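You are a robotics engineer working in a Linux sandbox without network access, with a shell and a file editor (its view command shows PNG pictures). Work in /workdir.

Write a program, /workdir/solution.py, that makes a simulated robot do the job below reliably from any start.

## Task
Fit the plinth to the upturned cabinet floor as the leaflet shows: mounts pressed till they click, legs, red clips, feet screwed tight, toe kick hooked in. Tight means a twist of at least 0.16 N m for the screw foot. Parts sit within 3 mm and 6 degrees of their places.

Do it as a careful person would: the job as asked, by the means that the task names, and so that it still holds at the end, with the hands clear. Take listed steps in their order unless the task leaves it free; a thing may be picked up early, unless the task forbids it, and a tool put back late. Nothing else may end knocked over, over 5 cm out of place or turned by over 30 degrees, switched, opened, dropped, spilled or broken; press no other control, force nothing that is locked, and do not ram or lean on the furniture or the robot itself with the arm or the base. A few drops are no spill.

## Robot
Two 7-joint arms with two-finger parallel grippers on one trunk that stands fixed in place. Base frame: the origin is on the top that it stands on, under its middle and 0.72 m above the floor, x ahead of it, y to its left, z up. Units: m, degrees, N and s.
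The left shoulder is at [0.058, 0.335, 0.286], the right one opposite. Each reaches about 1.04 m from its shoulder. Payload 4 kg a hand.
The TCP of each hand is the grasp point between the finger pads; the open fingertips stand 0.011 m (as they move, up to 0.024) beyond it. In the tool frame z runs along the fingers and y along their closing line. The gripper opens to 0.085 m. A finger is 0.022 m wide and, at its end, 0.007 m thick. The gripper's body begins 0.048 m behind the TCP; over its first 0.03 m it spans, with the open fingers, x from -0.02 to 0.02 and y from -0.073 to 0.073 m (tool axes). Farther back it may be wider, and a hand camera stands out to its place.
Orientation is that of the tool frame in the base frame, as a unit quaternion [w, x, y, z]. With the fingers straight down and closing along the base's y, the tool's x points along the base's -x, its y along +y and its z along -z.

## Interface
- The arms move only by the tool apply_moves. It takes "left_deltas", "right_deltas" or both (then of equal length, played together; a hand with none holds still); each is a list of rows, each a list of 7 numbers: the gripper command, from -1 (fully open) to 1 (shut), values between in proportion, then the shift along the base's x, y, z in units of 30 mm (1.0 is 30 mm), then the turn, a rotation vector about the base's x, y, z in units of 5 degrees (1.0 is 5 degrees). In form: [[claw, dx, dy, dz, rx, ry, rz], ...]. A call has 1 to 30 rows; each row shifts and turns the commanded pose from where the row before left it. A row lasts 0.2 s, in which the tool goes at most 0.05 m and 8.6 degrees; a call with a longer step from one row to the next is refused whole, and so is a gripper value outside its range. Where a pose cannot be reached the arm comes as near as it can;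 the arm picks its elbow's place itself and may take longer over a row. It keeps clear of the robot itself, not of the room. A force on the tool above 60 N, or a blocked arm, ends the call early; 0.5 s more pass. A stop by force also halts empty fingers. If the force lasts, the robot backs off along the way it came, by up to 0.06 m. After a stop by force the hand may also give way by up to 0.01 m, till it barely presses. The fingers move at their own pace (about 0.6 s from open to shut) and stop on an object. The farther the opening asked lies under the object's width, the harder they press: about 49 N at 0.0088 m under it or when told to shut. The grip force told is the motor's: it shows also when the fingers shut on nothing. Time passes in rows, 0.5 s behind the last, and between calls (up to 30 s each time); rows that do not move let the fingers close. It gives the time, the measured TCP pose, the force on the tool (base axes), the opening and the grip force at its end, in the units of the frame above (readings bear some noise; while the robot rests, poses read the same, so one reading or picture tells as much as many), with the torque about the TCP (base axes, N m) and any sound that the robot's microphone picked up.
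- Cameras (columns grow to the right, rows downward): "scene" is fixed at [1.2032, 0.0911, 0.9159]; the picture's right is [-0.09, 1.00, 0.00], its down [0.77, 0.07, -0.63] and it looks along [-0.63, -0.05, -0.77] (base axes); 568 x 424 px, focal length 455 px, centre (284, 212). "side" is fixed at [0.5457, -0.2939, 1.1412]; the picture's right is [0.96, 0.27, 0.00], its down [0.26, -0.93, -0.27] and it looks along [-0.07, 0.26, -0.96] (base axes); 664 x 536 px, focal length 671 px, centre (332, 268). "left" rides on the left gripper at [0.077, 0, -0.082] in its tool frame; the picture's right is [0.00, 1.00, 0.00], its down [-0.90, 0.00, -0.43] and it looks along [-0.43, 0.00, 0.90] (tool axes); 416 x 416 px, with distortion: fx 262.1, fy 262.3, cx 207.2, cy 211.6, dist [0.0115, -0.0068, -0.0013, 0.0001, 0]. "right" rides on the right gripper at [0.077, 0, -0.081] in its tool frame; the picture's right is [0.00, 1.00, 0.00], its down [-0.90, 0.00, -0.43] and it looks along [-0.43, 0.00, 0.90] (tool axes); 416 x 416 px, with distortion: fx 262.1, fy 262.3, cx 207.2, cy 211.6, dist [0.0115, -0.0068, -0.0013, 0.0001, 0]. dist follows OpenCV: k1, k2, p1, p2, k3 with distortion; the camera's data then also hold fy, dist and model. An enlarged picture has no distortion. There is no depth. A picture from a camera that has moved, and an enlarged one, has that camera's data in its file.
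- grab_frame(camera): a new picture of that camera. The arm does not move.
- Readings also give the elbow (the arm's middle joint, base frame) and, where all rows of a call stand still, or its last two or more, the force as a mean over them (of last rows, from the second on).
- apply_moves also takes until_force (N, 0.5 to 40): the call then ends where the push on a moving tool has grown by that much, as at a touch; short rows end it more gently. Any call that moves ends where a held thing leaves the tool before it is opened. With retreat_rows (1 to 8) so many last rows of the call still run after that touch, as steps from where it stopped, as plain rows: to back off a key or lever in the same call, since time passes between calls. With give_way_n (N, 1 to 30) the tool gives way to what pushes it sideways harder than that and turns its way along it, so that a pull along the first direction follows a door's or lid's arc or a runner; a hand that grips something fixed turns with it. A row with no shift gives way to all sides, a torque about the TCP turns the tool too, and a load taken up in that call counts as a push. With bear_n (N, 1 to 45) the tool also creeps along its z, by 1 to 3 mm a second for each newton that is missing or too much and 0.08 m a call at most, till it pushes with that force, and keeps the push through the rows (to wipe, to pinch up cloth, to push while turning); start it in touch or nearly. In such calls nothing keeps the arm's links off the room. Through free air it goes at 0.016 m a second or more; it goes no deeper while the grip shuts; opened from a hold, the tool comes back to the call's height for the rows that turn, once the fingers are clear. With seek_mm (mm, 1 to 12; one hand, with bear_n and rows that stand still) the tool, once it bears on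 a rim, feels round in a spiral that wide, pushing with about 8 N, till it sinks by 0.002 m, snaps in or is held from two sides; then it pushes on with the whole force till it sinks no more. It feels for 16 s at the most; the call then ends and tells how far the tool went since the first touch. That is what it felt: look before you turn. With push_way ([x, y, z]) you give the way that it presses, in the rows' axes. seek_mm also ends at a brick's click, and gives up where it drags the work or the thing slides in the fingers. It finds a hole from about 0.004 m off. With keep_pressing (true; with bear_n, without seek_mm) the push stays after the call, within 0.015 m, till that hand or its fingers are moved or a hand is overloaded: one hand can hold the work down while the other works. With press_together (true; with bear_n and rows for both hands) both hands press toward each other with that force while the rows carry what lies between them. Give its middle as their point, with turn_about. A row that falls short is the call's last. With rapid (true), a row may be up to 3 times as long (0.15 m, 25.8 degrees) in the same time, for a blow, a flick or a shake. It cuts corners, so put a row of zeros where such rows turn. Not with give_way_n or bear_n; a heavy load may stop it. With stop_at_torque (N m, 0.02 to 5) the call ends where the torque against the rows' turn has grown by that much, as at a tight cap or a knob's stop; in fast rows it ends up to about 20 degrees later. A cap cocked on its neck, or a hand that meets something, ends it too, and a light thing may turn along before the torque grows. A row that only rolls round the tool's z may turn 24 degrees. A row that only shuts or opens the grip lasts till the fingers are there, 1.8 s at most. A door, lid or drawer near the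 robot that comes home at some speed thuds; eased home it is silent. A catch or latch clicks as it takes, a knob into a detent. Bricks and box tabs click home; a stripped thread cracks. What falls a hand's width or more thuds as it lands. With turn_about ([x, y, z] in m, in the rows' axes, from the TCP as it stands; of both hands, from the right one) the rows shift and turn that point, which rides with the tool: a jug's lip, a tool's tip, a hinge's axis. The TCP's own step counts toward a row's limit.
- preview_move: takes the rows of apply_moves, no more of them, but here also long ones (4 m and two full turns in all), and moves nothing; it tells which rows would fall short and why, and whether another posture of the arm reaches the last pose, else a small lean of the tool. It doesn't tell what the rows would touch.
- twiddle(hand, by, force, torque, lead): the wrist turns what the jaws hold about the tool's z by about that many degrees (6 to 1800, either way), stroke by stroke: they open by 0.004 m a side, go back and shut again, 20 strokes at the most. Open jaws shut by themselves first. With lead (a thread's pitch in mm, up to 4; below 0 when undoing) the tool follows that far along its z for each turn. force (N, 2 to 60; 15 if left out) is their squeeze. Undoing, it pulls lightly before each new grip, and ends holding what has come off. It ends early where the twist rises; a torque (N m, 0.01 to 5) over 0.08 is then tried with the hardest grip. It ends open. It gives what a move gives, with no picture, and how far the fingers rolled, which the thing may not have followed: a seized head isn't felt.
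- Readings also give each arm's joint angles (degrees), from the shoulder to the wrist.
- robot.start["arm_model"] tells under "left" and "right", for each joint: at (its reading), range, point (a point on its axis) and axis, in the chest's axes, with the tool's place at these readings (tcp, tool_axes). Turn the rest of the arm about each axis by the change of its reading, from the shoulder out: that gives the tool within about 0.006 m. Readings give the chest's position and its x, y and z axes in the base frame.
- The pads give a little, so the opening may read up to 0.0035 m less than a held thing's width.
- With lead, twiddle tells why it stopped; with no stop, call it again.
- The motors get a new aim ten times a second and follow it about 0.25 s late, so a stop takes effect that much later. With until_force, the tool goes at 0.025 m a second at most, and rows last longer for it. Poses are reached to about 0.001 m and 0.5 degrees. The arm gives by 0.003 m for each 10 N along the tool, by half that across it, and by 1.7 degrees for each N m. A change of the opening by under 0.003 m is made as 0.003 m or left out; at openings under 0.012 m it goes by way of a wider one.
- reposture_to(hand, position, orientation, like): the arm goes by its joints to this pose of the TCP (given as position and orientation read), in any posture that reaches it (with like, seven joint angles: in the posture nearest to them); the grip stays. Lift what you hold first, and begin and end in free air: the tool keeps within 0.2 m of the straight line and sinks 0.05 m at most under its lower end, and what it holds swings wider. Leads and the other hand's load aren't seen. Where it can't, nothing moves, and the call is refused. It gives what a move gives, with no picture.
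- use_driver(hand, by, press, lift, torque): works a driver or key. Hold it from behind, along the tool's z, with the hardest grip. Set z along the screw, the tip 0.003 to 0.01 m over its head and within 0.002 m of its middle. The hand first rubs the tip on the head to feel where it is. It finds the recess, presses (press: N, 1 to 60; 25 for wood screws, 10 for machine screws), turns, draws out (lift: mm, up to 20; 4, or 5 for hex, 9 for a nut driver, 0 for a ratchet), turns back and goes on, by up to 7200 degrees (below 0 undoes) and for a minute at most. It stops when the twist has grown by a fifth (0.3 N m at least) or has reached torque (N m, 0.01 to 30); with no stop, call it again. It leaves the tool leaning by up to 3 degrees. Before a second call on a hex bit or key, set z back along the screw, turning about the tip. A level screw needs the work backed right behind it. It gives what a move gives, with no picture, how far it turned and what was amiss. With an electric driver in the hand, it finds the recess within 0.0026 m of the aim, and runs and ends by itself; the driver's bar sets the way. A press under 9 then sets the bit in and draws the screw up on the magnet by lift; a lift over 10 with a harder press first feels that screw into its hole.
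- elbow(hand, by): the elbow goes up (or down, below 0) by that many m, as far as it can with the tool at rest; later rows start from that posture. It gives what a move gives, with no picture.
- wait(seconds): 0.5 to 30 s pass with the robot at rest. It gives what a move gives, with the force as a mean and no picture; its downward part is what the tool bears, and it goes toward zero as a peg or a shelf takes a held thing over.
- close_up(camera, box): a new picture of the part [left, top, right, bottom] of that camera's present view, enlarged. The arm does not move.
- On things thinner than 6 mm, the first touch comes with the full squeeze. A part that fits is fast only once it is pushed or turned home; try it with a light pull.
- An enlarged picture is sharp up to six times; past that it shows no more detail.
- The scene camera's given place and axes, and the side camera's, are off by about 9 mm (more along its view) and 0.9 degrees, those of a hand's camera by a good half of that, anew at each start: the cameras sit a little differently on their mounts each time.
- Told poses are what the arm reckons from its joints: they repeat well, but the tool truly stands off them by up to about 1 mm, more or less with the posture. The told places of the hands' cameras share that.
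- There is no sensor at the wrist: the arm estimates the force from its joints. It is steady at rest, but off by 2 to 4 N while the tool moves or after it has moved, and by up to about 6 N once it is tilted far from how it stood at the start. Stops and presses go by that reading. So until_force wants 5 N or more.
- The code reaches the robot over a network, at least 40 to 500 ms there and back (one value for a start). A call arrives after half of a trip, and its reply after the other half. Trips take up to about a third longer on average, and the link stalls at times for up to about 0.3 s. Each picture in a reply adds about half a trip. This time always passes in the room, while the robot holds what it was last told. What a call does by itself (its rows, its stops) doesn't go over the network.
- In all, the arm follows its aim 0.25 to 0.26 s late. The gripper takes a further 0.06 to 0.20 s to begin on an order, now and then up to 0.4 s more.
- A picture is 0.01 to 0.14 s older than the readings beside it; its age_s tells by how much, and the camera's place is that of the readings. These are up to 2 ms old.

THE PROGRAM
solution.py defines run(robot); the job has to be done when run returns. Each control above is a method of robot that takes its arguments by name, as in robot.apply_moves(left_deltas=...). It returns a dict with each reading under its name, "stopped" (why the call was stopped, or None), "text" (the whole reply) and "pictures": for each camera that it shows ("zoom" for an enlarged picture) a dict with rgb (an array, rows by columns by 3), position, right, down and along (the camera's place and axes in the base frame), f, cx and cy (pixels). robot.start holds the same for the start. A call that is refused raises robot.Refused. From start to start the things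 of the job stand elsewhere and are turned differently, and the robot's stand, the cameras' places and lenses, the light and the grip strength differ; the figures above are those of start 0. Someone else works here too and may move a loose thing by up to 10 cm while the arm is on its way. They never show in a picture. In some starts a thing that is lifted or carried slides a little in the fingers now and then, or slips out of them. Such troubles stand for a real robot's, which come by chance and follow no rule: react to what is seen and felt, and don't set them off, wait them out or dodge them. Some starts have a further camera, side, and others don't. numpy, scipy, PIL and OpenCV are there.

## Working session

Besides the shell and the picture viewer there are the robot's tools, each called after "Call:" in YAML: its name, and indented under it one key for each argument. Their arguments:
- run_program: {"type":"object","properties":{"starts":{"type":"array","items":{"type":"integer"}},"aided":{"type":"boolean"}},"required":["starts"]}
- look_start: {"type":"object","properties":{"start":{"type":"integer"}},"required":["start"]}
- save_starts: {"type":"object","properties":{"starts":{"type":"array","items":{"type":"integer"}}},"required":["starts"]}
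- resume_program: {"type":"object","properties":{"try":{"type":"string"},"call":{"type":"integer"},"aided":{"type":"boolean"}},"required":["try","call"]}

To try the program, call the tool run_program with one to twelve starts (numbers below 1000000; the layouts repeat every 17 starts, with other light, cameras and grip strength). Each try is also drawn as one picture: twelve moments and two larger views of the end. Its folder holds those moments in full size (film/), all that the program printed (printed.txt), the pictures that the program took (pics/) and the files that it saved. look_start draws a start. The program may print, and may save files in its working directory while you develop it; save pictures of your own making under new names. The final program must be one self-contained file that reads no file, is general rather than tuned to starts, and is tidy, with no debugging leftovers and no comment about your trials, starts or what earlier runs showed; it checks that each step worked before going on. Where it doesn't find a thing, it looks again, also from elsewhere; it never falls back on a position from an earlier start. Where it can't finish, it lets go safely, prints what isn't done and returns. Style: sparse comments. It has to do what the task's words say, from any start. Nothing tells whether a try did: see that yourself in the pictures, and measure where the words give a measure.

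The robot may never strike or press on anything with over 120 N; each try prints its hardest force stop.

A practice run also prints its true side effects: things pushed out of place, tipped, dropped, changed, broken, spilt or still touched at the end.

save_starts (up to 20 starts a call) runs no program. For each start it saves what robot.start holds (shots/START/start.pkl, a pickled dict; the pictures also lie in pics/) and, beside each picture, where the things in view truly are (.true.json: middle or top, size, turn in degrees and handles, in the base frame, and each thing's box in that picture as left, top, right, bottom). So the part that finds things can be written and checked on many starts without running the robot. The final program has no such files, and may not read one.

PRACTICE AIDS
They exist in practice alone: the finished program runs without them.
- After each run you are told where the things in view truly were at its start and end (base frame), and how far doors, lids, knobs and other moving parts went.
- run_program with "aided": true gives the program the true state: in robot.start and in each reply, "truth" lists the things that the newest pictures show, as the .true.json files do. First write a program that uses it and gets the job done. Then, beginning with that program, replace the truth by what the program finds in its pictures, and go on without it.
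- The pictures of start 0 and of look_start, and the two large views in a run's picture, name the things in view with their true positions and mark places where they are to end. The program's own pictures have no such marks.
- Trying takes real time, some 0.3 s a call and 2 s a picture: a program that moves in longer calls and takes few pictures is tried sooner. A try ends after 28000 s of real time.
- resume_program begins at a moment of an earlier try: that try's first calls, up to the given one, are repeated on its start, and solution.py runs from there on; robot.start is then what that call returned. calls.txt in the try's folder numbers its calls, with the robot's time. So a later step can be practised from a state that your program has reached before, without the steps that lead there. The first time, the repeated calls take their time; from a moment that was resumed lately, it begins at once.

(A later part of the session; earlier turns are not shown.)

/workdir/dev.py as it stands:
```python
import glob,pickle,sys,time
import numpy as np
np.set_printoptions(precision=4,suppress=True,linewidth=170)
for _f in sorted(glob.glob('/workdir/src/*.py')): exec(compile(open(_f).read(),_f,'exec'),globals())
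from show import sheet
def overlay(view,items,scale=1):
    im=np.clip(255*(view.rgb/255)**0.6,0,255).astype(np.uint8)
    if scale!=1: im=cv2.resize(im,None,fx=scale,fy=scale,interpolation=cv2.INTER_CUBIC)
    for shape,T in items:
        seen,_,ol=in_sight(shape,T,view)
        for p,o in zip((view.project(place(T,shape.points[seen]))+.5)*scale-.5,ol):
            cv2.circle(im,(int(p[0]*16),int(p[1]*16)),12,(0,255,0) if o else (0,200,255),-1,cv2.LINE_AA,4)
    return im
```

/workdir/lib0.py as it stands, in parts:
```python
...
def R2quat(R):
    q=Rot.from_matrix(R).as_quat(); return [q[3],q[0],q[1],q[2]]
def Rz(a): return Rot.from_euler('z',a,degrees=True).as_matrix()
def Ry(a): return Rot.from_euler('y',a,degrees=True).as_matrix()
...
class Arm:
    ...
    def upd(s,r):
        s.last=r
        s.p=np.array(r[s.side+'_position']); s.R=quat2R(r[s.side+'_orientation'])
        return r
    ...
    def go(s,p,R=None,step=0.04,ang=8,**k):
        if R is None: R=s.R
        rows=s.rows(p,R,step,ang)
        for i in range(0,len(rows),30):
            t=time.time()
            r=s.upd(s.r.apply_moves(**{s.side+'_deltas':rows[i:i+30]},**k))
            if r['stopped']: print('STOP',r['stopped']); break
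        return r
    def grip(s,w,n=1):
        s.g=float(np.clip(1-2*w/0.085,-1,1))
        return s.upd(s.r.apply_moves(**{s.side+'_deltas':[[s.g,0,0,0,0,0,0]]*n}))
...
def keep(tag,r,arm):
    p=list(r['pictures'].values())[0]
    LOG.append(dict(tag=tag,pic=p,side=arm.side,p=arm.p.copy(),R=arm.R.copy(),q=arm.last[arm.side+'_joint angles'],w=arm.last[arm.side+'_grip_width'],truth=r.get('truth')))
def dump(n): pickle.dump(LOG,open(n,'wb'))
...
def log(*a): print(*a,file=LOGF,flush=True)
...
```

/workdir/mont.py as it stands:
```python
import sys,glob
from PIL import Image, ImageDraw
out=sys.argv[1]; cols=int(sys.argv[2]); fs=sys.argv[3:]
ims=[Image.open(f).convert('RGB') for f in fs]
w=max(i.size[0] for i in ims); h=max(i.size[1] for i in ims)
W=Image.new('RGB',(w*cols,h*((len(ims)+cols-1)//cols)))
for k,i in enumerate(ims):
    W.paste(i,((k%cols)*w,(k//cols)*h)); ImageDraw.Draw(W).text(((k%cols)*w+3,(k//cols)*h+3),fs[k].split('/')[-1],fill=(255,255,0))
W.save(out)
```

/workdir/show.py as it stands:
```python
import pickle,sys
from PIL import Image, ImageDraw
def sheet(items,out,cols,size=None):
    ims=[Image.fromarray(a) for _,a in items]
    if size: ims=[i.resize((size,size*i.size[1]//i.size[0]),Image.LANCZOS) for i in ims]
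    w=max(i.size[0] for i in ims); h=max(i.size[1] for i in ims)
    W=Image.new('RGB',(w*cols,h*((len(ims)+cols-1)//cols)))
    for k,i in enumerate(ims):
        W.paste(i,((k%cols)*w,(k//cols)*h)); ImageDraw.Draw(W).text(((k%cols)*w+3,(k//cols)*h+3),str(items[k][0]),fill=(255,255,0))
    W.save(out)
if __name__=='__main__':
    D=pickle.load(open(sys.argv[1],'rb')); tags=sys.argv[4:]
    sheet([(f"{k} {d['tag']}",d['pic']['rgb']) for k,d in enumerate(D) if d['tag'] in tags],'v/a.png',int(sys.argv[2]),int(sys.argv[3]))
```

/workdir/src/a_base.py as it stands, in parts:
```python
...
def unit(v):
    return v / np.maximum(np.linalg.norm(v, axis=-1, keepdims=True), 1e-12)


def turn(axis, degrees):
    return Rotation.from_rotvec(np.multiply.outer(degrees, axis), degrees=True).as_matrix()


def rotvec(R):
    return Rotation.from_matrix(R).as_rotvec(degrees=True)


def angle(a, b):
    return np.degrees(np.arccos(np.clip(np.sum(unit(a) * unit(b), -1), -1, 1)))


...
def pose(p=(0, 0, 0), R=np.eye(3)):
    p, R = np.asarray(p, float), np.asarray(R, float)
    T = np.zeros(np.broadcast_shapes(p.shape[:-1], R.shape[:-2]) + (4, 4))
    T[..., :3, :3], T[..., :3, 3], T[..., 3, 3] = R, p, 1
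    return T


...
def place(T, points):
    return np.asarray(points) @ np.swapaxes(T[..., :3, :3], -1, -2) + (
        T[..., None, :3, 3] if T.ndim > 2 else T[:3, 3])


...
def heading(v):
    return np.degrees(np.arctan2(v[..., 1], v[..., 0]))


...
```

```bash
cd /workdir && cut -c1-420 runs/009_start1/log.txt | sed -e 's/q=\[[^]]*\] //' | head -150
```

```text
grip t=7.7 p=[0.3185, -0.1841, 0.0585] F=[-0.7, -0.2, 1.4] T=[-0.06, -0.15, 0.08] w=0.036 gf=40.3 stop=None {}
lift t=8.8 p=[0.3181, -0.1841, 0.1541] F=[-0.3, -0.5, -2.3] T=[0.06, -0.25, -0.11] w=0.036 gf=39.7 stop=None {}
hover t=12.5 p=[0.4483, -0.1242, 0.0797] F=[-0.8, -1.6, -0.3] T=[0.29, -0.18, 0.15] w=0.036 gf=39.5 stop=None {}
touch t=14.6 p=[0.4487, -0.1237, 0.0639] F=[-0.6, -0.1, 0.7] T=[0.01, -0.15, 0.15] w=0.036 gf=40.1 stop=stopped in row 7 (right hand): the force on the tool changed by as much as was asked; the commanded pose now lies on the row's line, as far along as the tool got {}
time_s: 14.6
left_position: [0.4493, 0.4496, 0.3003]
left_orientation: [0.0, 0.0, 1.0, 0.0]
left_wrist_force: [0.3, 0.3, 0.8]
left_torque: [-0.06, -0.16, -0.04]
left_grip_width: 0.0851
left_grip_force: 0.1
left_joint angles: [-58.4, 24.8, -60.8, 89.7, 21.9, 78.5, 175.4]
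left_elbow: [0.142, 0.4801, 0.67]
right_position: [0.4487, -0.1237, 0.0639]
right_orientation: [0.003, -0.383, 0.924, -0.002]
right_wrist_force: [-0.6, -0.1, 0.7]
right_torque: [0.01, -0.15, 0.15]
right_grip_width: 0.036
right_grip_force: 40.1
right_joint angles: [55.4, 41.8, 41.6, 107.8, -38.4, 45.1, -127.7]
right_elbow: [0.2271, -0.1009, 0.597]
right joints allow a turn about the tool's z of: [70.0, -360.0]
chest position: [0.0001, -0.0, 0.2857]
chest axes: [[1.0, 0.0, 0.0], [0.0, 1.0, 0.0], [0.0, 0.0, 1.0]]
stopped in row 7 (right hand): the force on the tool changed by as much as was asked; the commanded pose now lies on the row's line, as far along as the tool got
still t=15.6 p=[0.4487, -0.1236, 0.0639] F=[-0.4, -0.2, 0.5] T=[0.01, -0.16, 0.15] w=0.036 gf=39.7 stop=None {}
still t=16.6 p=[0.4488, -0.1236, 0.064] F=[-0.3, -0.2, 0.5] T=[0.01, -0.16, 0.14] w=0.036 gf=39.7 stop=None {}
step t=17.8 p=[0.4489, -0.1234, 0.0638] F=[-0.9, -0.1, 4.1] T=[-0.05, -0.15, 0.14] w=0.036 gf=40.0 stop=None {}
step t=19.0 p=[0.449, -0.1234, 0.0637] F=[-2.1, -0.9, 8.6] T=[-0.1, -0.08, 0.15] w=0.036 gf=40.0 stop=None {}
step t=20.2 p=[0.449, -0.1234, 0.0637] F=[-3.3, -1.5, 13.3] T=[-0.12, -0.06, 0.14] w=0.036 gf=39.9 stop=None {}
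step t=21.4 p=[0.449, -0.1234, 0.0636] F=[-4.4, -2.0, 17.7] T=[-0.12, -0.02, 0.15] w=0.036 gf=39.9 stop=None {}
step t=22.6 p=[0.4491, -0.1234, 0.0635] F=[-5.6, -2.6, 22.0] T=[-0.11, 0.03, 0.15] w=0.036 gf=39.3 stop=None {}
step t=23.8 p=[0.4488, -0.1232, 0.0625] F=[-6.5, -3.0, 26.1] T=[-0.12, 0.11, 0.15] w=0.036 gf=39.9 stop=None {'heard': 'snap'}
step t=24.9 p=[0.4488, -0.1232, 0.0625] F=[-7.2, -3.4, 29.8] T=[-0.15, 0.13, 0.19] w=0.036 gf=40.2 stop=None {}
step t=26.1 p=[0.4488, -0.1232, 0.0625] F=[-8.3, -4.0, 34.2] T=[-0.14, 0.15, 0.19] w=0.036 gf=39.4 stop=None {}
time_s: 26.1
left_position: [0.4492, 0.4497, 0.3005]
left_orientation: [0.0, 0.0, 1.0, 0.0]
left_wrist_force: [0.1, 0.4, 1.0]
left_mean force: [0.25, 0.41, 0.89]
left_torque: [-0.08, -0.19, -0.03]
left_grip_width: 0.0851
left_grip_force: 0.0
left_joint angles: [-58.4, 24.8, -60.8, 89.7, 21.9, 78.5, 175.4]
left_elbow: [0.142, 0.4801, 0.67]
right_position: [0.4488, -0.1232, 0.0625]
right_orientation: [0.002, -0.383, 0.924, -0.001]
right_wrist_force: [-8.3, -4.0, 34.2]
right_mean force: [-8.31, -3.97, 34.14]
right_torque: [-0.14, 0.15, 0.19]
right_grip_width: 0.036
right_grip_force: 39.4
right_joint angles: [55.3, 42.0, 41.5, 107.8, -38.6, 44.9, -127.6]
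right_elbow: [0.2281, -0.1001, 0.5961]
right joints allow a turn about the tool's z of: [70.0, -360.0]
chest position: [0.0, -0.0, 0.2857]
chest axes: [[1.0, 0.0, 0.0005], [0.0, 1.0, -0.0001], [-0.0005, 0.0001, 1.0]]
open t=28.2 p=[0.4481, -0.1233, 0.0623] F=[1.6, 0.7, 0.6] T=[-0.06, 0.12, 0.21] w=0.0595 gf=0.0 stop=None {}
  truth leg mount [0.448, -0.124, 0.038] 45.0 0
grip t=35.0 p=[0.2147, -0.2569, 0.1552] F=[-0.1, 0.7, 0.7] T=[-0.09, -0.02, 0.1] w=0.0 gf=29.6 stop=None {}
lift t=36.1 p=[0.2124, -0.2581, 0.156] F=[0.6, 0.3, -0.1] T=[-0.05, 0.03, 0.0] w=0.0 gf=29.5 stop=None {}
hover t=41.8 p=[0.4885, -0.0531, 0.1508] F=[0.5, 0.3, -0.1] T=[-0.17, -0.15, 0.16] w=0.0 gf=29.6 stop=None {}
seek t=54.4 p=[0.4887, -0.0531, 0.0711] F=[-0.5, 0.4, 0.7] T=[-0.11, -0.19, 0.23] w=0.0 gf=30.1 stop=None {}
time_s: 54.4
left_position: [0.4493, 0.4496, 0.3003]
left_orientation: [0.0, 0.0, 1.0, 0.0]
left_wrist_force: [0.0, 0.3, 0.9]
left_mean force: [-0.04, 0.21, 0.91]
left_torque: [-0.01, -0.2, -0.04]
left_grip_width: 0.0851
left_grip_force: 0.1
left_joint angles: [-58.4, 24.8, -60.8, 89.7, 21.9, 78.5, 175.4]
left_elbow: [0.1419, 0.4799, 0.6699]
right_position: [0.4887, -0.0531, 0.0711]
right_orientation: [-0.001, 0.156, 0.988, 0.004]
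right_wrist_force: [-0.5, 0.4, 0.7]
right_mean force: [-0.25, 0.05, 0.74]
right_torque: [-0.11, -0.19, 0.23]
right_grip_width: 0.0
right_grip_force: 30.1
right_joint angles: [70.2, 90.3, 110.3, 93.3, -89.5, 110.5, -174.9]
right_elbow: [0.215, 0.0611, 0.278]
right joints allow a turn about the tool's z of: [0.0, -350.0]
chest position: [0.0001, -0.0, 0.2857]
chest axes: [[1.0, 0.0, 0.0], [0.0, 1.0, 0.0], [0.0, 0.0, 1.0]]
still t=55.4 p=[0.4887, -0.0531, 0.0711] F=[-0.5, 0.3, 0.8] T=[-0.1, -0.2, 0.22] w=0.0 gf=29.2 stop=None {}
open t=56.8 p=[0.4886, -0.0531, 0.071] F=[-0.6, 0.3, 0.9] T=[-0.1, -0.21, 0.22] w=0.06 gf=0.1 stop=None {}
  truth leg mount [0.448, -0.124, 0.038] 45.0 0
grip t=66.6 p=[0.5692, 0.2158, 0.0815] F=[0.2, 0.3, 1.5] T=[0.03, 0.1, 0.06] w=0.0259 gf=39.3 stop=None {}
hover t=72.8 p=[0.4486, -0.1235, 0.1262] F=[-0.4, 0.9, 1.4] T=[-0.05, -0.13, 0.08] w=0.0259 gf=39.3 stop=None {}
touch t=75.5 p=[0.4491, -0.1237, 0.1047] F=[-0.1, 0.2, 0.8] T=[0.06, 0.03, 0.03] w=0.0259 gf=39.9 stop=stopped in row 9 (left hand): the force on the tool changed by as much as was asked; the commanded pose now lies on the row's line, as far along as the tool got {}
step t=76.7 p=[0.4489, -0.1238, 0.1047] F=[0.5, 0.9, 3.6] T=[0.08, -0.01, 0.04] w=0.0259 gf=39.9 stop=None {}
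step t=77.9 p=[0.4491, -0.1239, 0.1047] F=[-1.0, 2.0, 6.7] T=[0.11, 0.07, 0.0] w=0.0259 gf=40.2 stop=None {}
step t=79.1 p=[0.449, -0.1238, 0.1046] F=[-1.4, 1.9, 9.5] T=[0.08, 0.06, 0.02] w=0.0259 gf=39.7 stop=None {}
step t=80.3 p=[0.4491, -0.1239, 0.1047] F=[-2.7, 4.2, 13.1] T=[0.17, 0.13, -0.02] w=0.0259 gf=39.8 stop=None {}
step t=81.5 p=[0.449, -0.1238, 0.1046] F=[-2.8, 3.6, 15.4] T=[0.18, 0.1, -0.02] w=0.0259 gf=38.8 stop=None {}
step t=82.7 p=[0.449, -0.1239, 0.1046] F=[-3.5, 4.5, 18.6] T=[0.2, 0.14, -0.03] w=0.0259 gf=40.3 stop=None {}
step t=83.9 p=[0.449, -0.1239, 0.1046] F=[-4.0, 5.6, 22.0] T=[0.23, 0.19, -0.05] w=0.0259 gf=40.1 stop=None {}
step t=85.1 p=[0.449, -0.1239, 0.1046] F=[-4.9, 6.5, 24.9] T=[0.26, 0.21, -0.06] w=0.0259 gf=39.8 stop=None {}
open t=86.5 p=[0.4487, -0.1239, 0.1044] F=[0.3, 0.3, 0.3] T=[0.07, 0.04, -0.06] w=0.0499 gf=0.1 stop=None {}
  truth square plinth leg [0.448, -0.124, 0.079] 45.0 0
grip t=95.1 p=[0.6514, 0.3998, 0.0809] F=[0.8, 0.0, 1.2] T=[0.06, 0.09, -0.18] w=0.0259 gf=40.1 stop=None {}
hover t=101.4 p=[0.6123, 0.0391, 0.1264] F=[-1.3, 0.3, -0.2] T=[0.03, -0.11, -0.09] w=0.0259 gf=39.7 stop=None {}
seek t=120.2 p=[0.6135, 0.0417, 0.099] F=[-1.3, 1.5, 9.1] T=[0.04, -0.15, -0.1] w=0.0259 gf=39.9 stop=None {'the left tool went since the first touch': [0.0013, 0.0029, -0.0001]}
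time_s: 120.2
left_position: [0.6135, 0.0417, 0.099]
left_orientation: [-0.001, -0.379, 0.926, 0.0]
left_wrist_force: [-1.3, 1.5, 9.1]
left_mean force: [-0.38, 0.54, 8.08]
left_torque: [0.04, -0.15, -0.1]
left_grip_width: 0.0259
left_grip_force: 39.9
left_joint angles: [13.6, 57.9, -33.8, 59.8, 30.0, 70.2, 91.1]
left_elbow: [0.4062, 0.2529, 0.5119]
right_position: [0.4007, -0.3502, 0.2995]
right_orientation: [-0.001, 0.003, 1.0, -0.002]
right_wrist_force: [0.2, 1.6, -1.2]
right_mean force: [0.12, 1.6, -1.15]
right_torque: [-0.19, -0.13, -0.1]
right_grip_width: 0.06
right_grip_force: 0.0
right_joint angles: [56.2, 46.8, 114.9, 103.5, -41.8, 97.9, -119.5]
right_elbow: [0.2448, -0.08, 0.5689]
left joints allow a turn about the tool's z of: [100.0, -300.0]
the left tool went since the first touch: [0.0013, 0.0029, -0.0001]
chest position: [0.0001, -0.0, 0.2857]
chest axes: [[1.0, 0.0, 0.0002], [0.0, 1.0, 0.0], [-0.0002, 0.0, 1.0]]
open t=121.8 p=[0.6135, 0.0416, 0.0989] F=[0.6, 0.7, 1.8] T=[-0.02, -0.13, -0.1] w=0.0499 gf=0.1 stop=None {}
  truth square plinth leg [0.613, 0.041, 0.074] -46.0 0
grip t=130.1 p=[0.5468, 0.275, 0.1875] F=[1.0, 0.2, 1.2] T=[-0.06, 0.26, -0.04] w=0.0 gf=31.7 stop=None {'the left upper arm leant on something, up to 19 N': ''}
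hover t=135.9 p=[0.4486, -0.1247, 0.1437] F=[-0.6, 1.6, 15.4] T=[0.0, 0.06, -0.18] w=0.0 gf=29.9 stop=None {}
touch t=137.2 p=[0.4489, -0.1248, 0.1439] F=[0.3, 0.8, 2.3] T=[-0.06, -0.04, -0.17] w=0.0 gf=31.9 stop=stopped in row 3 (left hand): the force on the tool changed by as much as was asked; the commanded pose now lies on the row's line, as far along as the tool got {}
seek t=154.4 p=[0.4474, -0.1243, 0.1441] F=[2.5, 0.4, 8.2] T=[0.13, 0.0, -0.17] w=0.0 gf=32.0 stop=None {'the left tool went since the first touch': [-0.0016, 0.0004, 0.0]}
time_s: 154.4
left_position: [0.4474, -0.1243, 0.1441]
left_orientation: [0.004, 0.383, 0.924, -0.004]
left_wrist_force: [2.5, 0.4, 8.2]
left_mean force: [2.11, 0.49, 8.22]
left_torque: [0.13, 0.0, -0.17]
left_grip_width: 0.0
left_grip_force: 32.0
left_joint angles: [22.0, 72.9, -88.6, 65.0, 74.2, 95.3, 137.4]
left_elbow: [0.4351, 0.19, 0.4152]
right_position: [0.4007, -0.3502, 0.2995]
right_orientation: [-0.001, 0.003, 1.0, -0.002]
right_wrist_force: [-0.1, 1.7, -1.3]
right_mean force: [-0.03, 1.77, -1.22]
right_torque: [-0.22, -0.18, -0.06]
right_grip_width: 0.06
right_grip_force: 0.0
```

```bash
cd /workdir && cut -c1-520 runs/009_start1/log.txt | sed -e 's/q=\[[^]]*\] //' | tail -n +151 | grep -v '^left_\|^right_\|^chest\|^time_s\|joints allow' | head -70
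```

```text
the left tool went since the first touch: [-0.0016, 0.0004, 0.0]
open t=156.0 p=[0.4473, -0.1244, 0.144] F=[0.4, 0.9, 0.5] T=[0.05, -0.02, -0.14] w=0.0504 gf=0.1 stop=None {}
  truth toe kick clip [0.76, 0.03, 0.015] -53.0 27
grip t=165.4 p=[0.6796, 0.2447, 0.0504] F=[-0.7, 0.5, 8.6] T=[0.02, 0.12, -0.03] w=0.0419 gf=39.9 stop=None {}
hover t=172.8 p=[0.449, -0.1231, 0.1559] F=[-0.3, 0.4, 1.4] T=[0.0, -0.04, -0.1] w=0.0419 gf=39.4 stop=None {}
touch t=174.1 p=[0.4491, -0.1235, 0.1542] F=[-0.9, 0.9, 1.2] T=[0.09, -0.09, -0.04] w=0.0419 gf=40.1 stop=stopped in row 4 (left hand): the force on the tool changed by as much as was asked; the commanded pose now lies on the row's line, as far along as the tool got {}
  truth screw foot [0.448, -0.124, 0.132] -58.0 0
twiddle t=207.0 p=[0.448, -0.1236, 0.152] F=[-0.3, 0.4, 1.1] T=[-0.18, -0.04, 0.15] w=0.0616 gf=0.0 stop=None {'fingers rolled': 360.0, 'strokes': 4}
righ
  truth screw foot [0.448, -0.124, 0.13] -57.0 0
twiddle t=240.1 p=[0.4476, -0.1228, 0.1511] F=[1.0, 0.4, 1.0] T=[-0.03, 0.23, -0.09] w=0.0616 gf=0.1 stop=None {'fingers rolled': 360.0, 'strokes': 4}
ri
  truth screw foot [0.448, -0.124, 0.128] -56.0 0
twiddle t=273.2 p=[0.4485, -0.1229, 0.1498] F=[-1.5, 0.2, 0.8] T=[0.03, -0.2, -0.19] w=0.0616 gf=0.2 stop=None {'fingers rolled': 360.0, 'strokes': 4}
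right
  truth screw foot [0.448, -0.124, 0.127] -55.0 0
twiddle t=306.3 p=[0.4468, -0.1221, 0.1495] F=[-0.8, 0.2, 1.0] T=[0.11, -0.07, 0.01] w=0.0621 gf=0.2 stop=None {'fingers rolled': 360.0, 'strokes': 4}
rig
  truth screw foot [0.448, -0.124, 0.125] -54.0 0
twiddle t=343.9 p=[0.4473, -0.122, 0.1485] F=[-0.5, 0.6, 1.5] T=[-0.05, -0.05, -0.08] w=0.0621 gf=0.1 stop=None {'fingers rolled': 360.0, 'strokes': 4}
ri
  truth screw foot [0.449, -0.124, 0.123] -53.0 0
twiddle t=385.2 p=[0.4467, -0.1229, 0.1479] F=[-0.2, -0.9, 1.1] T=[0.29, 0.0, -0.09] w=0.0621 gf=0.0 stop=the twist at the wrist rose to the torque asked for {'fingers rolled': 324.0, 'strokes': 5}

  truth screw foot [0.448, -0.124, 0.121] -54.0 0
  truth screw foot [0.448, -0.124, 0.121] -54.0 0
grip t=395.1 p=[0.6892, 0.0872, 0.0469] F=[-0.7, -1.3, 1.9] T=[0.24, 0.11, -0.09] w=0.0424 gf=40.2 stop=None {}
hover t=400.4 p=[0.6117, 0.0381, 0.1555] F=[-0.3, 0.6, 1.1] T=[0.03, 0.05, -0.06] w=0.0424 gf=39.7 stop=None {}
touch t=402.2 p=[0.6121, 0.0385, 0.148] F=[-0.5, 0.3, 1.3] T=[0.0, 0.03, 0.01] w=0.0424 gf=39.5 stop=stopped in row 6 (left hand): the force on the tool changed by as much as was asked; the commanded pose now lies on the row's line, as far along as the tool got {}
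  truth screw foot [0.613, 0.039, 0.129] 118.0 0
twiddle t=422.2 p=[0.6119, 0.0394, 0.145] F=[-2.2, -0.3, 1.4] T=[0.23, -0.36, -0.12] w=0.0 gf=32.2 stop=the grip shut on nothing {'fingers rolled': 60.0, 'strokes': 1}
  truth screw foot [0.756, 0.041, 0.03] 103.0 66
  truth screw foot [0.756, 0.041, 0.03] 103.0 66
```

```bash
cd /workdir
cat > kin2.py <<'EOF'
from dev import *
for s in [0,1,2,3,4,5,6,7,8,9,10,11,12,13,14,15,17,18,50,67,1001]:
    d=pickle.load(open(f'shots/{s}/start.pkl','rb'))
    print(s,d['left_joint angles'],d['right_joint angles'])
d=pickle.load(open(f'shots/0/start.pkl','rb'))
for side in('left','right'):
    m=d['arm_model'][side]; T=np.eye(4); print(side,m['range'])
    for a,p,q in zip(m['axis'],m['point'],m['at']):
        a0=unit(T[:3,:3].T@a); p0=place(inv(T),p); R=turn(a0,q); T=T@pose(p0-R@p0,R); print(a0,p0)
    print(place(inv(T),m['tcp']),T[:3,:3].T@np.array(m['tool_axes']).T)
EOF
python3 kin2.py; python3 mont.py v/a.png 4 shots/{1,2,3,7,9,11,12,13,14,15,50,1001}/pics/*scene.png
```

```text
0 [-25.7, 36.9, -59.0, 81.3, 31.6, 79.3, 146.1] [-44.4, 49.7, -87.6, 91.0, 49.9, 87.5, 135.2]
1 [-37.7, 8.8, -59.7, 91.4, 7.7, 84.2, 157.5] [40.9, 31.0, 65.2, 93.9, -29.2, 74.0, -150.4]
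2 [-20.3, 26.7, -34.4, 85.8, 15.5, 72.3, 164.1] [-7.4, 15.7, -40.6, 84.3, 10.2, 83.8, 146.7]
3 [17.2, 34.0, 46.0, 72.6, -23.9, 83.0, -153.5] [-0.4, 21.8, -39.0, 88.9, 14.0, 74.3, 139.6]
4 [-42.7, 23.7, 12.4, 80.6, -5.1, 76.3, -124.7] [11.0, 34.9, -28.3, 69.8, 16.0, 79.0, 142.1]
5 [-13.3, 14.2, -41.2, 97.2, 9.8, 72.0, 150.0] [38.2, 28.7, 59.3, 93.9, -25.7, 72.2, -153.8]
6 [114.9, -28.8, 73.4, 103.1, 27.6, 86.2, 134.4] [-36.9, 31.8, -57.0, 91.2, 27.6, 72.3, 155.2]
7 [-30.7, 21.9, -56.9, 80.6, 18.3, 87.2, 154.9] [-22.3, 33.2, -61.3, 84.7, 29.3, 79.3, 139.5]
8 [-2.8, 17.8, -35.6, 92.4, 10.7, 73.3, 145.4] [-30.3, 34.5, -68.4, 89.7, 32.5, 78.2, 138.5]
9 [132.9, -39.0, 75.3, 99.9, 37.6, 91.3, 119.4] [-38.7, 33.5, -61.1, 91.1, 30.3, 73.5, 152.7]
10 [-8.0, 18.4, -39.7, 98.3, 12.6, 67.8, 145.0] [-0.1, 18.3, -36.4, 82.9, 10.8, 82.3, 143.7]
11 [-6.5, 12.5, -31.2, 98.5, 6.8, 70.8, 153.7] [-33.0, 20.5, -73.4, 86.1, 19.6, 87.9, 139.9]
12 [-5.0, 20.6, -41.6, 92.0, 14.1, 72.9, 141.1] [-7.3, 19.3, -44.3, 87.9, 13.7, 78.2, 141.8]
13 [-25.9, 22.9, 20.9, 72.4, -8.0, 86.2, -134.2] [-43.3, 30.8, -79.7, 86.0, 30.3, 88.2, 144.2]
14 [-23.6, 19.8, -64.0, 83.3, 17.7, 87.8, 140.3] [-8.6, 16.0, -40.5, 90.7, 10.5, 77.2, 146.9]
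15 [-35.7, 33.6, -76.9, 84.2, 32.6, 87.7, 139.8] [-0.9, 20.4, -39.5, 84.6, 13.1, 79.6, 140.7]
17 [-27.1, 30.1, -59.2, 90.3, 26.6, 74.7, 144.2] [-44.4, 49.8, -87.6, 90.9, 49.8, 87.5, 135.2]
18 [-10.3, 23.5, -32.5, 89.5, 13.1, 70.8, 155.6] [-40.4, 34.3, -65.5, 89.0, 31.7, 77.3, 151.5]
50 [-43.9, 35.1, -70.2, 90.9, 33.5, 78.1, 149.9] [-40.2, 34.1, -65.2, 88.9, 31.4, 77.4, 151.6]
67 [0.3, 4.9, -16.1, 91.5, 1.4, 83.8, 163.5] [-37.4, 32.3, -58.4, 91.1, 28.6, 72.8, 154.2]
1001 [-53.6, 32.8, -92.0, 85.9, 32.9, 94.5, 144.1] [15.6, 25.0, -24.2, 85.0, 10.4, 72.2, 138.8]
left [[-175.0, 175.0], [-126.0, 126.0], [-175.0, 175.0], [2.0, 145.0], [-175.0, 175.0], [-117.0, 117.0], [-175.0, 175.0]]
[ 0.  0. -1.] [ 0.06    0.33   -0.1283]
[-0.  1.  0.] [0.06   0.3353 0.    ]
[-0.  0.  1.] [0.06   0.3418 0.2104]
[-0.0001  1.     -0.0001] [0.06   0.3354 0.4208]
[0. 0. 1.] [0.0601 0.329  0.6292]
[-0.0001  1.     -0.    ] [0.06   0.3289 0.7351]
[0.     0.0001 1.    ] [0.06   0.3287 0.9026]
[0.06   0.3288 1.0446] [[-1.      0.0002  0.    ]
 [-0.0002 -1.      0.0001]
 [ 0.      0.0001  1.    ]]
right [[-175.0, 175.0], [-126.0, 126.0], [-175.0, 175.0], [2.0, 145.0], [-175.0, 175.0], [-117.0, 117.0], [-175.0, 175.0]]
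[0. 0. 1.] [ 0.06   -0.33   -0.1283]
[-0.  1.  0.] [ 0.0599 -0.3354 -0.    ]
[-0.0001  0.     -1.    ] [ 0.0599 -0.3418  0.2104]
[-0.  1. -0.] [ 0.0599 -0.3354  0.4209]
[-0.0001 -0.0001 -1.    ] [ 0.06   -0.329   0.6293]
[ 0.  1. -0.] [ 0.06   -0.3289  0.7352]
[-0.0002 -0.0001 -1.    ] [ 0.06   -0.3287  0.9026]
[ 0.06   -0.3287  1.0447] [[-1.     -0.0001  0.0002]
 [ 0.0001 -1.      0.0001]
 [ 0.0002  0.0001  1.    ]]
```

View /workdir/v/a.png

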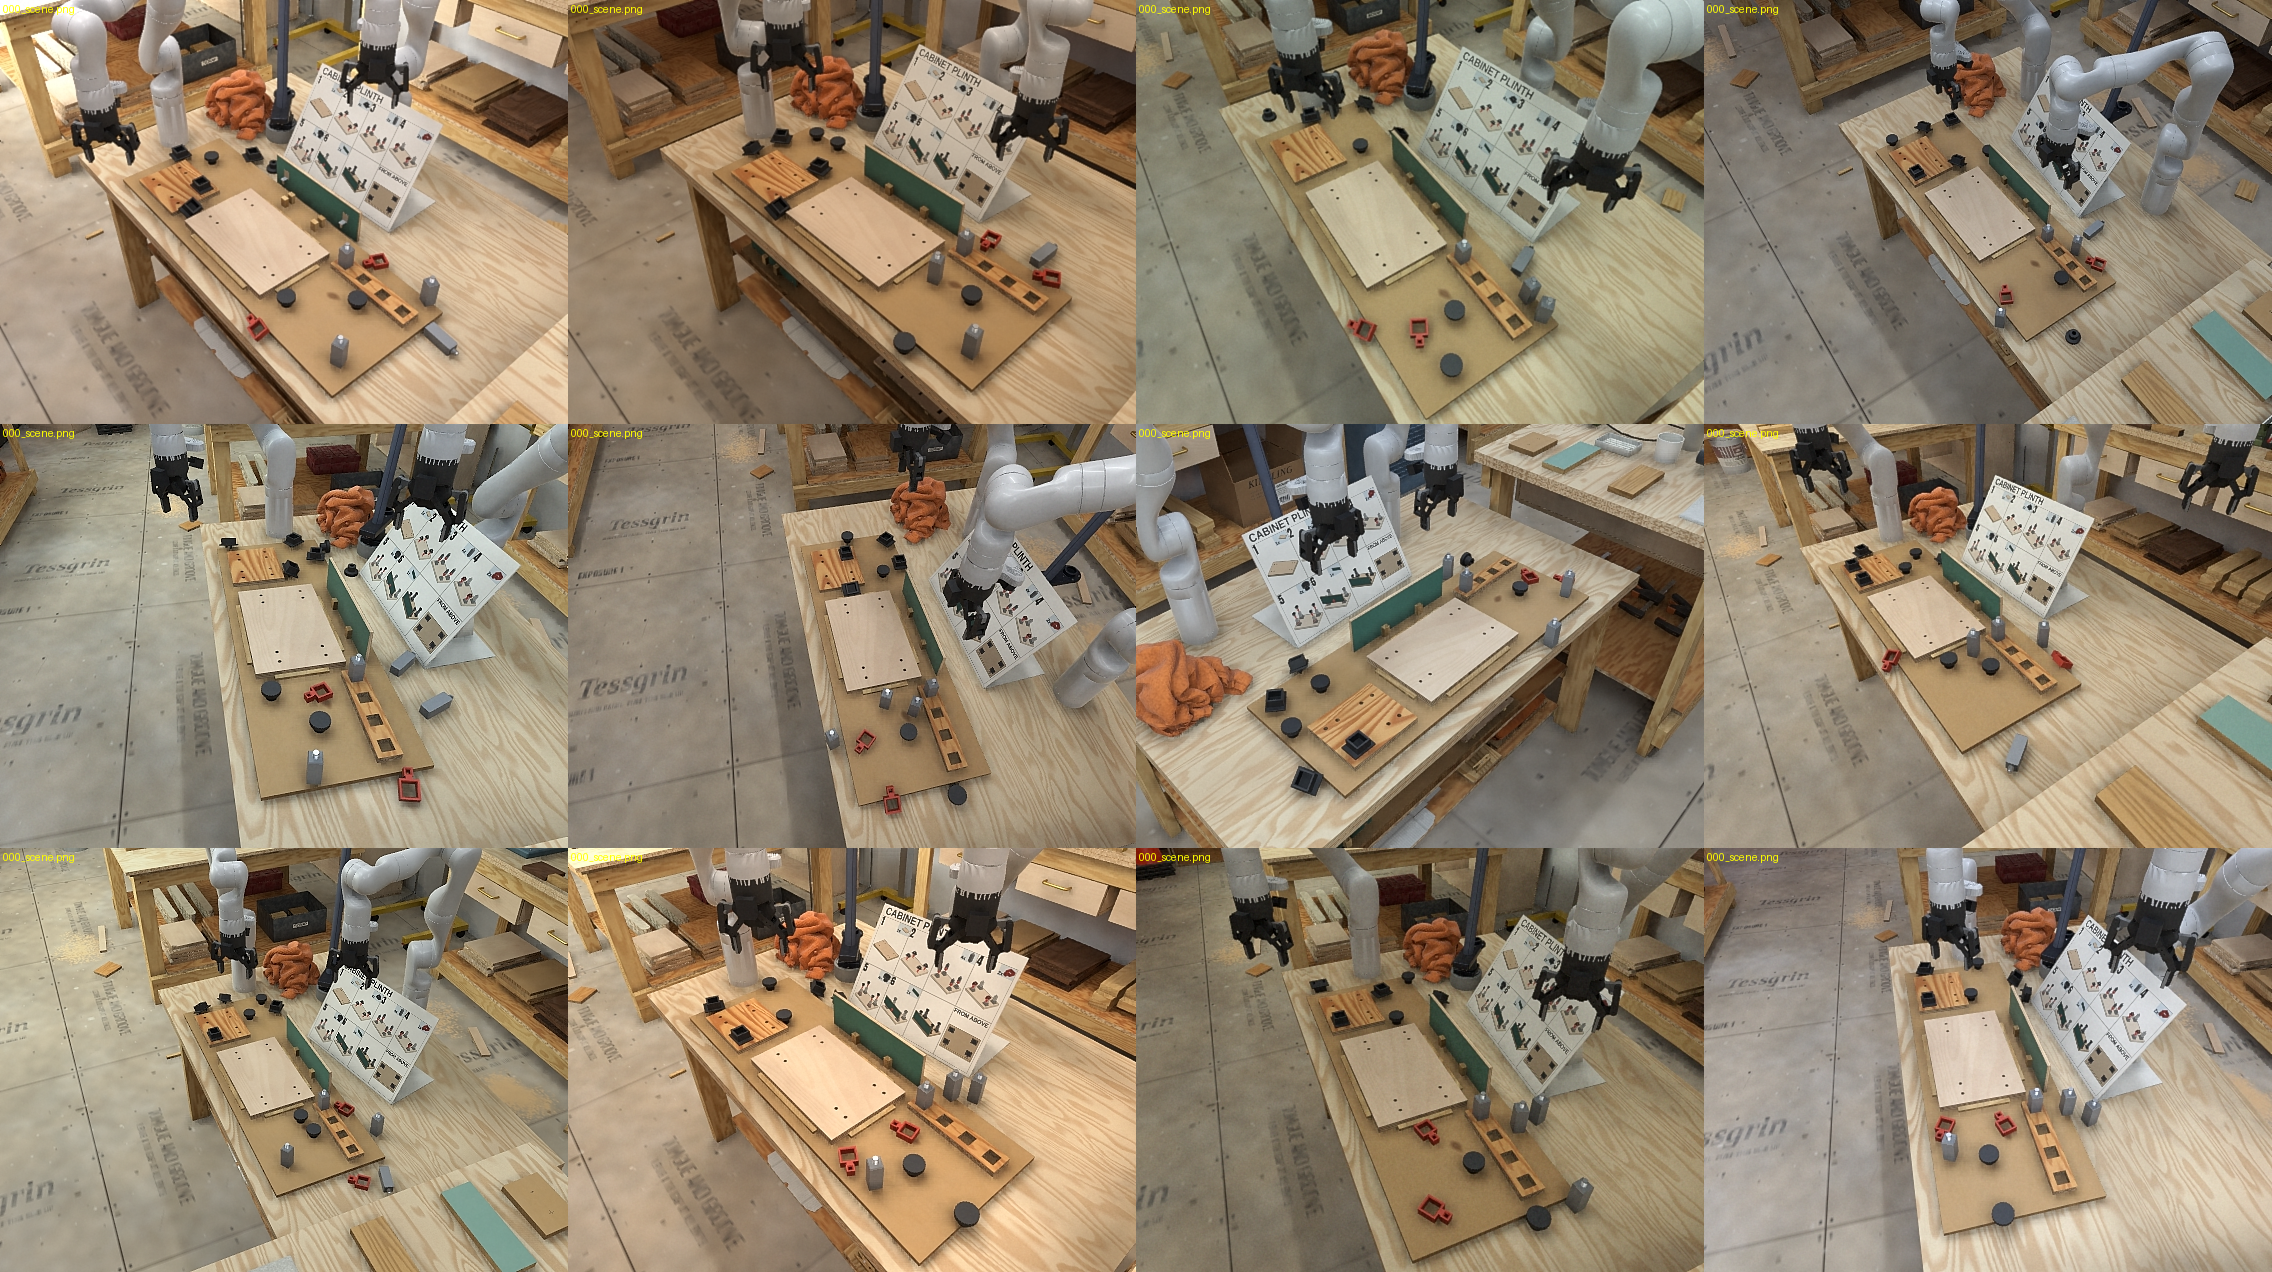

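```bash
cd /workdir && cat > src/d_chain.py <<'EOF'
# ---------------------------------------------------------------- kinematics

UPPER, FORE, HAND = 0.4208, 0.3143, 0.3095
LIMITS = np.array([175, 126, 175, 145, 175, 117, 175])
DOWN = np.diag([-1.0, 1, -1])


def about(axis, degrees):
    """Turns about y (1) or z (2), for arrays of angles."""
    c, s = np.cos(np.radians(degrees)), np.sin(np.radians(degrees))
    i, j = (axis + 1) % 3, (axis + 2) % 3
    R = np.zeros(np.shape(degrees) + (3, 3))
    R[..., axis, axis], R[..., i, i], R[..., j, j], R[..., j, i], R[..., i, j] = 1, c, c, s, -s
    return R


def seen_in(R, v):
    return np.einsum("...ji,...j->...i", R, v)


class Chain:
    """A seven-joint arm whose joints turn about z, y, z, y, z, y, z when it points straight up."""

    def __init__(self, shoulder):
        self.shoulder = np.asarray(shoulder, float)
        self.out = np.sign(shoulder[1])
        self.signs = np.array([-1, 1, 1, 1, 1, 1, 1] if self.out > 0 else [1, 1, -1, 1, -1, 1, -1])

    def forward(self, q):
        """Elbow, wrist and tool pose."""
        q = np.moveaxis(np.asarray(q, float), -1, 0)
        R = about(2, q[0]) @ about(1, q[1])
        elbow = self.shoulder + R @ (0, 0.0118 * self.out, UPPER)
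        R = R @ about(2, q[2]) @ about(1, q[3])
        wrist = elbow + R @ (0, -0.013 * self.out, FORE)
        R = R @ about(2, q[4]) @ about(1, q[5]) @ about(2, q[6] + 180)
        return elbow, wrist, pose(wrist + HAND * R[..., 2], R)

    def backward(self, T, swivel, lean=1, flip=1):
        """Joint angles for tool poses and elbow swivels; NaN where out of reach."""
        goal = T[..., :3, 3] - HAND * T[..., :3, 2] - self.shoulder
        swivel = np.radians(swivel)[..., None]
        error = 0.0
        for _ in range(3):
            v = goal - error
            d = np.linalg.norm(v, axis=-1, keepdims=True)
            u, up = v / d, unit(Z - v * v[..., 2:] / d ** 2)
            along = (UPPER ** 2 - FORE ** 2 + d ** 2) / (2 * d)
            aside = np.sqrt(np.where(abs(along) < UPPER, UPPER ** 2 - along ** 2, np.nan))
            e = along * u + aside * (np.cos(swivel) * up + np.sin(swivel) * np.cross(up, u))
            q0, q1 = heading(e * np.asarray(lean)[..., None]), lean * angle(e, Z)
            R = about(2, q0) @ about(1, q1)
            fore = seen_in(R, v - e)
            q2, q3 = heading(fore), angle(fore, Z)
            R4 = R @ about(2, q2) @ about(1, q3)
            error = self.out * (0.0118 * R[..., 1] - 0.013 * R4[..., 1])
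        W = np.swapaxes(R4, -1, -2) @ T[..., :3, :3]
        side = np.asarray(flip)[..., None]
        return np.stack([q0, q1, q2, q3, heading(W[..., 2] * side), flip * angle(W[..., 2], Z),
                         heading(W[..., 2, :2] * (1, -1) * side)], -1)

    def postures(self, T):
        """Many postures for each tool pose, and the strain of each (inf if impossible)."""
        swivel, lean, flip = np.array(list(itertools.product(range(-75, 76, 15), (1, -1), (1, -1)))).T
        q = self.backward(T[..., None, :, :], swivel, lean, flip)
        return q, self.strain(q) + (swivel / 45) ** 2 + 0.3 * (lean < 0) + 0.5 * (flip < 0)

    @staticmethod
    def strain(q):
        room = LIMITS - abs(q)
        room[..., 3] = np.minimum(room[..., 3], q[..., 3] - 10)
        cost = (np.maximum(1 - room / 25, 0) ** 2).sum(-1) * 3 + np.maximum(1 - abs(q[..., 5]) / 25, 0)
        return np.where(room.min(-1) > 3, cost, np.inf)
EOF
cat > t1.py <<'EOF'
from dev import *
for s in [0,6,9,13]:
    d=pickle.load(open(f'shots/{s}/start.pkl','rb'))
    for side,y in(('left',.33),('right',-.33)):
        c=Chain([.06,y,.2858]); q=np.array(d[side+'_joint angles'])*c.signs
        e,w,T=c.forward(q); print(T[:3,3]-d[side+'_position'],e-d[side+'_elbow'],rotvec(T[:3,:3]@DOWN.T))
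        Q,st=c.postures(T); ok=np.isfinite(st); print(ok.sum(),np.abs(c.forward(Q[ok])[2]-T).max(),Q[st.argmin()].round(),q)
t=time.time(); Q,st=c.postures(np.repeat(T[None],1000,0)); print(time.time()-t)
EOF
python3 t1.py
cat > exp6.py <<'EOF'
def rep(robot,A,c,T,tag,near=True):
    q0=np.array(A.last[A.side+'_joint angles'])*c.signs
    Q,s=c.postures(T); k=(s+(np.nan_to_num(np.abs(Q-q0).max(-1))/200 if near else 0)).argmin(); t0=A.r.wait(seconds=.5)['time_s']
    try:
        r=A.upd(robot.reposture_to(hand=A.side,position=list(T[:3,3]),orientation=R2quat(T[:3,:3]),like=list(Q[k]*c.signs)))
    except robot.Refused as e: log(tag,'REFUSED',e); return
    q=np.array(r[A.side+'_joint angles'])*c.signs
    P=c.forward(q0+np.linspace(0,1,30)[:,None]*(q-q0))[2][:,:3,3]
    log(tag,'dt',round(r['time_s']-t0,1),'dq',(q-q0).round(),'like err',(q-Q[k]).round(1),'perr',((A.p-T[:3,3])*1e3).round(1),rotvec(A.R@T[:3,:3].T).round(1),'zmin',P[:,2].min().round(3),r['stopped'],st(A)[-80:])
def run(robot):
    Lh,Rh=Arm(robot,'left'),Arm(robot,'right'); cl,cr=Chain([.06,.33,.2858]),Chain([.06,-.33,.2858])
    D=lambda p,yaw,t=0: pose(p,Rz(yaw)@Ry(t)@DOWN)
    rep(robot,Lh,cl,D([.5,.45,.3],90),'a',False)
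    rep(robot,Lh,cl,D([.52,.45,.3],90),'small')
    rep(robot,Lh,cl,D([.52,.45,.3],180),'yaw')
    rep(robot,Lh,cl,D([.7,.2,.25],270),'b')
    rep(robot,Lh,cl,D([.5,.0,.25],100),'c')
    rep(robot,Lh,cl,D([.3,.75,.25],100),'d')
    rep(robot,Lh,cl,D([.5,.0,.25],60),'e')
    rep(robot,Lh,cl,D([.5,.5,.3],180),'f')
    rep(robot,Rh,cr,D([.2,-.3,.2],180,25),'g',False)
    rep(robot,Rh,cr,D([.5,-.3,.3],180),'h',False)
    # hand-over poses
    TL=pose([.55,.1,.25],np.c_[Z,-X,-Y]); TR=pose([.55,-.1,.25],np.c_[X,-Z,Y])
    rep(robot,Lh,cl,TL,'hl',False); rep(robot,Rh,cr,TR,'hr',False)
    Lh.grip(0.026); Rh.grip(0.06)
    Lh.go([.55,.015,.25]); log(st(Lh))
    keep('v',robot.close_up(camera='right',box=[0,0,416,416]),Rh)
    for y in(-.05,-.03,-.02,-.01,-.005,0,.005,.01):
        r=Rh.go([.55,y,.25]); log(y,st(Rh),r['left_position'])
        if r['stopped']: break
    keep('v',robot.close_up(camera='right',box=[0,0,416,416]),Rh)
    robot.grab_frame(camera='scene')
    Rh.go([.55,-.1,.25]); 
    rep(robot,Rh,cr,D([.5,-.3,.3],180),'h',False); rep(robot,Lh,cl,D([.5,.5,.3],180),'f')
    dump('e6.pkl')
EOF
cat lib0.py src/a_base.py src/d_chain.py exp6.py > solution.py
```

```text
[0.0002 0.0005 0.0002] [ 0.0025  0.0052 -0.0037] [-0.0136 -0.0574  0.0383]
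38 2.1012904723005654e-05 [ 22.  34. -51.  81.  26.  77. 150.] [ 25.7  36.9 -59.   81.3  31.6  79.3 146.1]
[ 0.     -0.0006  0.0001] [ 0.0028 -0.003  -0.0049] [-0.1229 -0.1543  0.0188]
40 2.3838435854628415e-05 [ 39.  29. -60.  94.  26.  72. 153.] [ -44.4   49.7   87.6   91.   -49.9   87.5 -135.2]
[ 0.0001 -0.0003  0.0002] [ 0.0041  0.0038 -0.0034] [-0.0405 -0.0988 -0.0205]
39 0.00010581811109489081 [ 62.  20. -93. 100.  20.  82. 146.] [-114.9  -28.8   73.4  103.1   27.6   86.2  134.4]
[-0.0003 -0.0003  0.    ] [ 0.0013 -0.0057 -0.0026] [ 0.0223  0.0569 -0.0283]
40 2.357826115578776e-05 [ 38.  29. -60.  94.  26.  73. 153.] [ -36.9   31.8   57.    91.2  -27.6   72.3 -155.2]
[0.0004 0.0004 0.0003] [ 0.0049  0.003  -0.0042] [-0.0062 -0.1074  0.091 ]
39 0.0001270357265710509 [ 34.  13. -60.  97.  11.  77. 152.] [-132.9  -39.    75.3   99.9   37.6   91.3  119.4]
[-0.0004 -0.0004  0.0001] [ 0.002  -0.0057 -0.0031] [-0.008  -0.0925 -0.1285]
40 2.3712355491423143e-05 [ 38.  29. -60.  94.  26.  72. 153.] [ -38.7   33.5   61.1   91.1  -30.3   73.5 -152.7]
[-0.0002  0.0001 -0.0001] [-0.005   0.004   0.0005] [-0.0711  0.0663  0.0274]
31 3.3047519837903216e-05 [  39.   23.   -0.   72.   -0.   86. -141.] [  25.9   22.9   20.9   72.4   -8.    86.2 -134.2]
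[-0.0005 -0.0001  0.0001] [ 0.0028 -0.0045 -0.0026] [-0.0263 -0.0188  0.0053]
39 5.677442601359495e-05 [ -40.   24.   67.   86.  -22.   84. -152.] [ -43.3   30.8   79.7   86.   -30.3   88.2 -144.2]
0.08354616165161133
```

Call:
run_program:
  starts: [6]
  aided: true

```text
start 6: the program ran to its end; ended at 110 s after 43 calls; force stops 0; side effects: none; picture: runs/010_start6/film.png
truly, at the start (base frame, m): square plinth leg middle [0.569, 0.216, 0.056], turned 45.0 degrees; square plinth leg middle [0.713, 0.162, 0.056], turned 33.0 degrees; square plinth leg middle [0.669, 0.129, 0.056], turned 97.0 degrees; square plinth leg middle [0.636, 0.395, 0.056], turned -132.0 degrees; toe kick clip middle [0.558, 0.311, 0.022], turned -54.0 degrees; toe kick clip middle [0.843, 0.234, 0.022], turned -31.0 degrees; toe kick middle [0.383, 0.105, 0.063], turned 45.0 degrees; leg mount middle [0.257, -0.376, 0.032], turned 94.0 degrees; leg mount middle [0.378, -0.244, 0.034], turned 45.0 degrees; leg mount middle [0.206, -0.206, 0.03], turned -136.0 degrees; leg mount middle [0.318, -0.184, 0.034], turned 45.0 degrees; screw foot middle [0.066, -0.069, 0.014], turned -57.0 degrees; screw foot middle [0.245, -0.081, 0.028], turned -61.0 degrees; screw foot middle [0.69, 0.229, 0.028], turned 108.0 degrees; screw foot middle [0.468, 0.305, 0.014], turned 120.0 degrees; plinth leaflet middle [0.222, 0.245, 0.133], turned 47.0 degrees
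truly, at the end (base frame, m): square plinth leg middle [0.569, 0.216, 0.056], turned 45.0 degrees; square plinth leg middle [0.713, 0.162, 0.056], turned 33.0 degrees; square plinth leg middle [0.669, 0.129, 0.056], turned 97.0 degrees; square plinth leg middle [0.636, 0.395, 0.056], turned -132.0 degrees; toe kick clip middle [0.558, 0.311, 0.022], turned -54.0 degrees; toe kick clip middle [0.843, 0.234, 0.022], turned -31.0 degrees; toe kick middle [0.383, 0.105, 0.063], turned 45.0 degrees; leg mount middle [0.257, -0.376, 0.032], turned 94.0 degrees; leg mount middle [0.378, -0.244, 0.034], turned 45.0 degrees; leg mount middle [0.206, -0.206, 0.03], turned -136.0 degrees; leg mount middle [0.318, -0.184, 0.034], turned 45.0 degrees; screw foot middle [0.066, -0.069, 0.014], turned -57.0 degrees; screw foot middle [0.245, -0.081, 0.028], turned -61.0 degrees; screw foot middle [0.69, 0.229, 0.028], turned 108.0 degrees; screw foot middle [0.468, 0.305, 0.014], turned 120.0 degrees; upturned cabinet floor middle [0.499, -0.011, 0.023], turned 45.0 degrees
```

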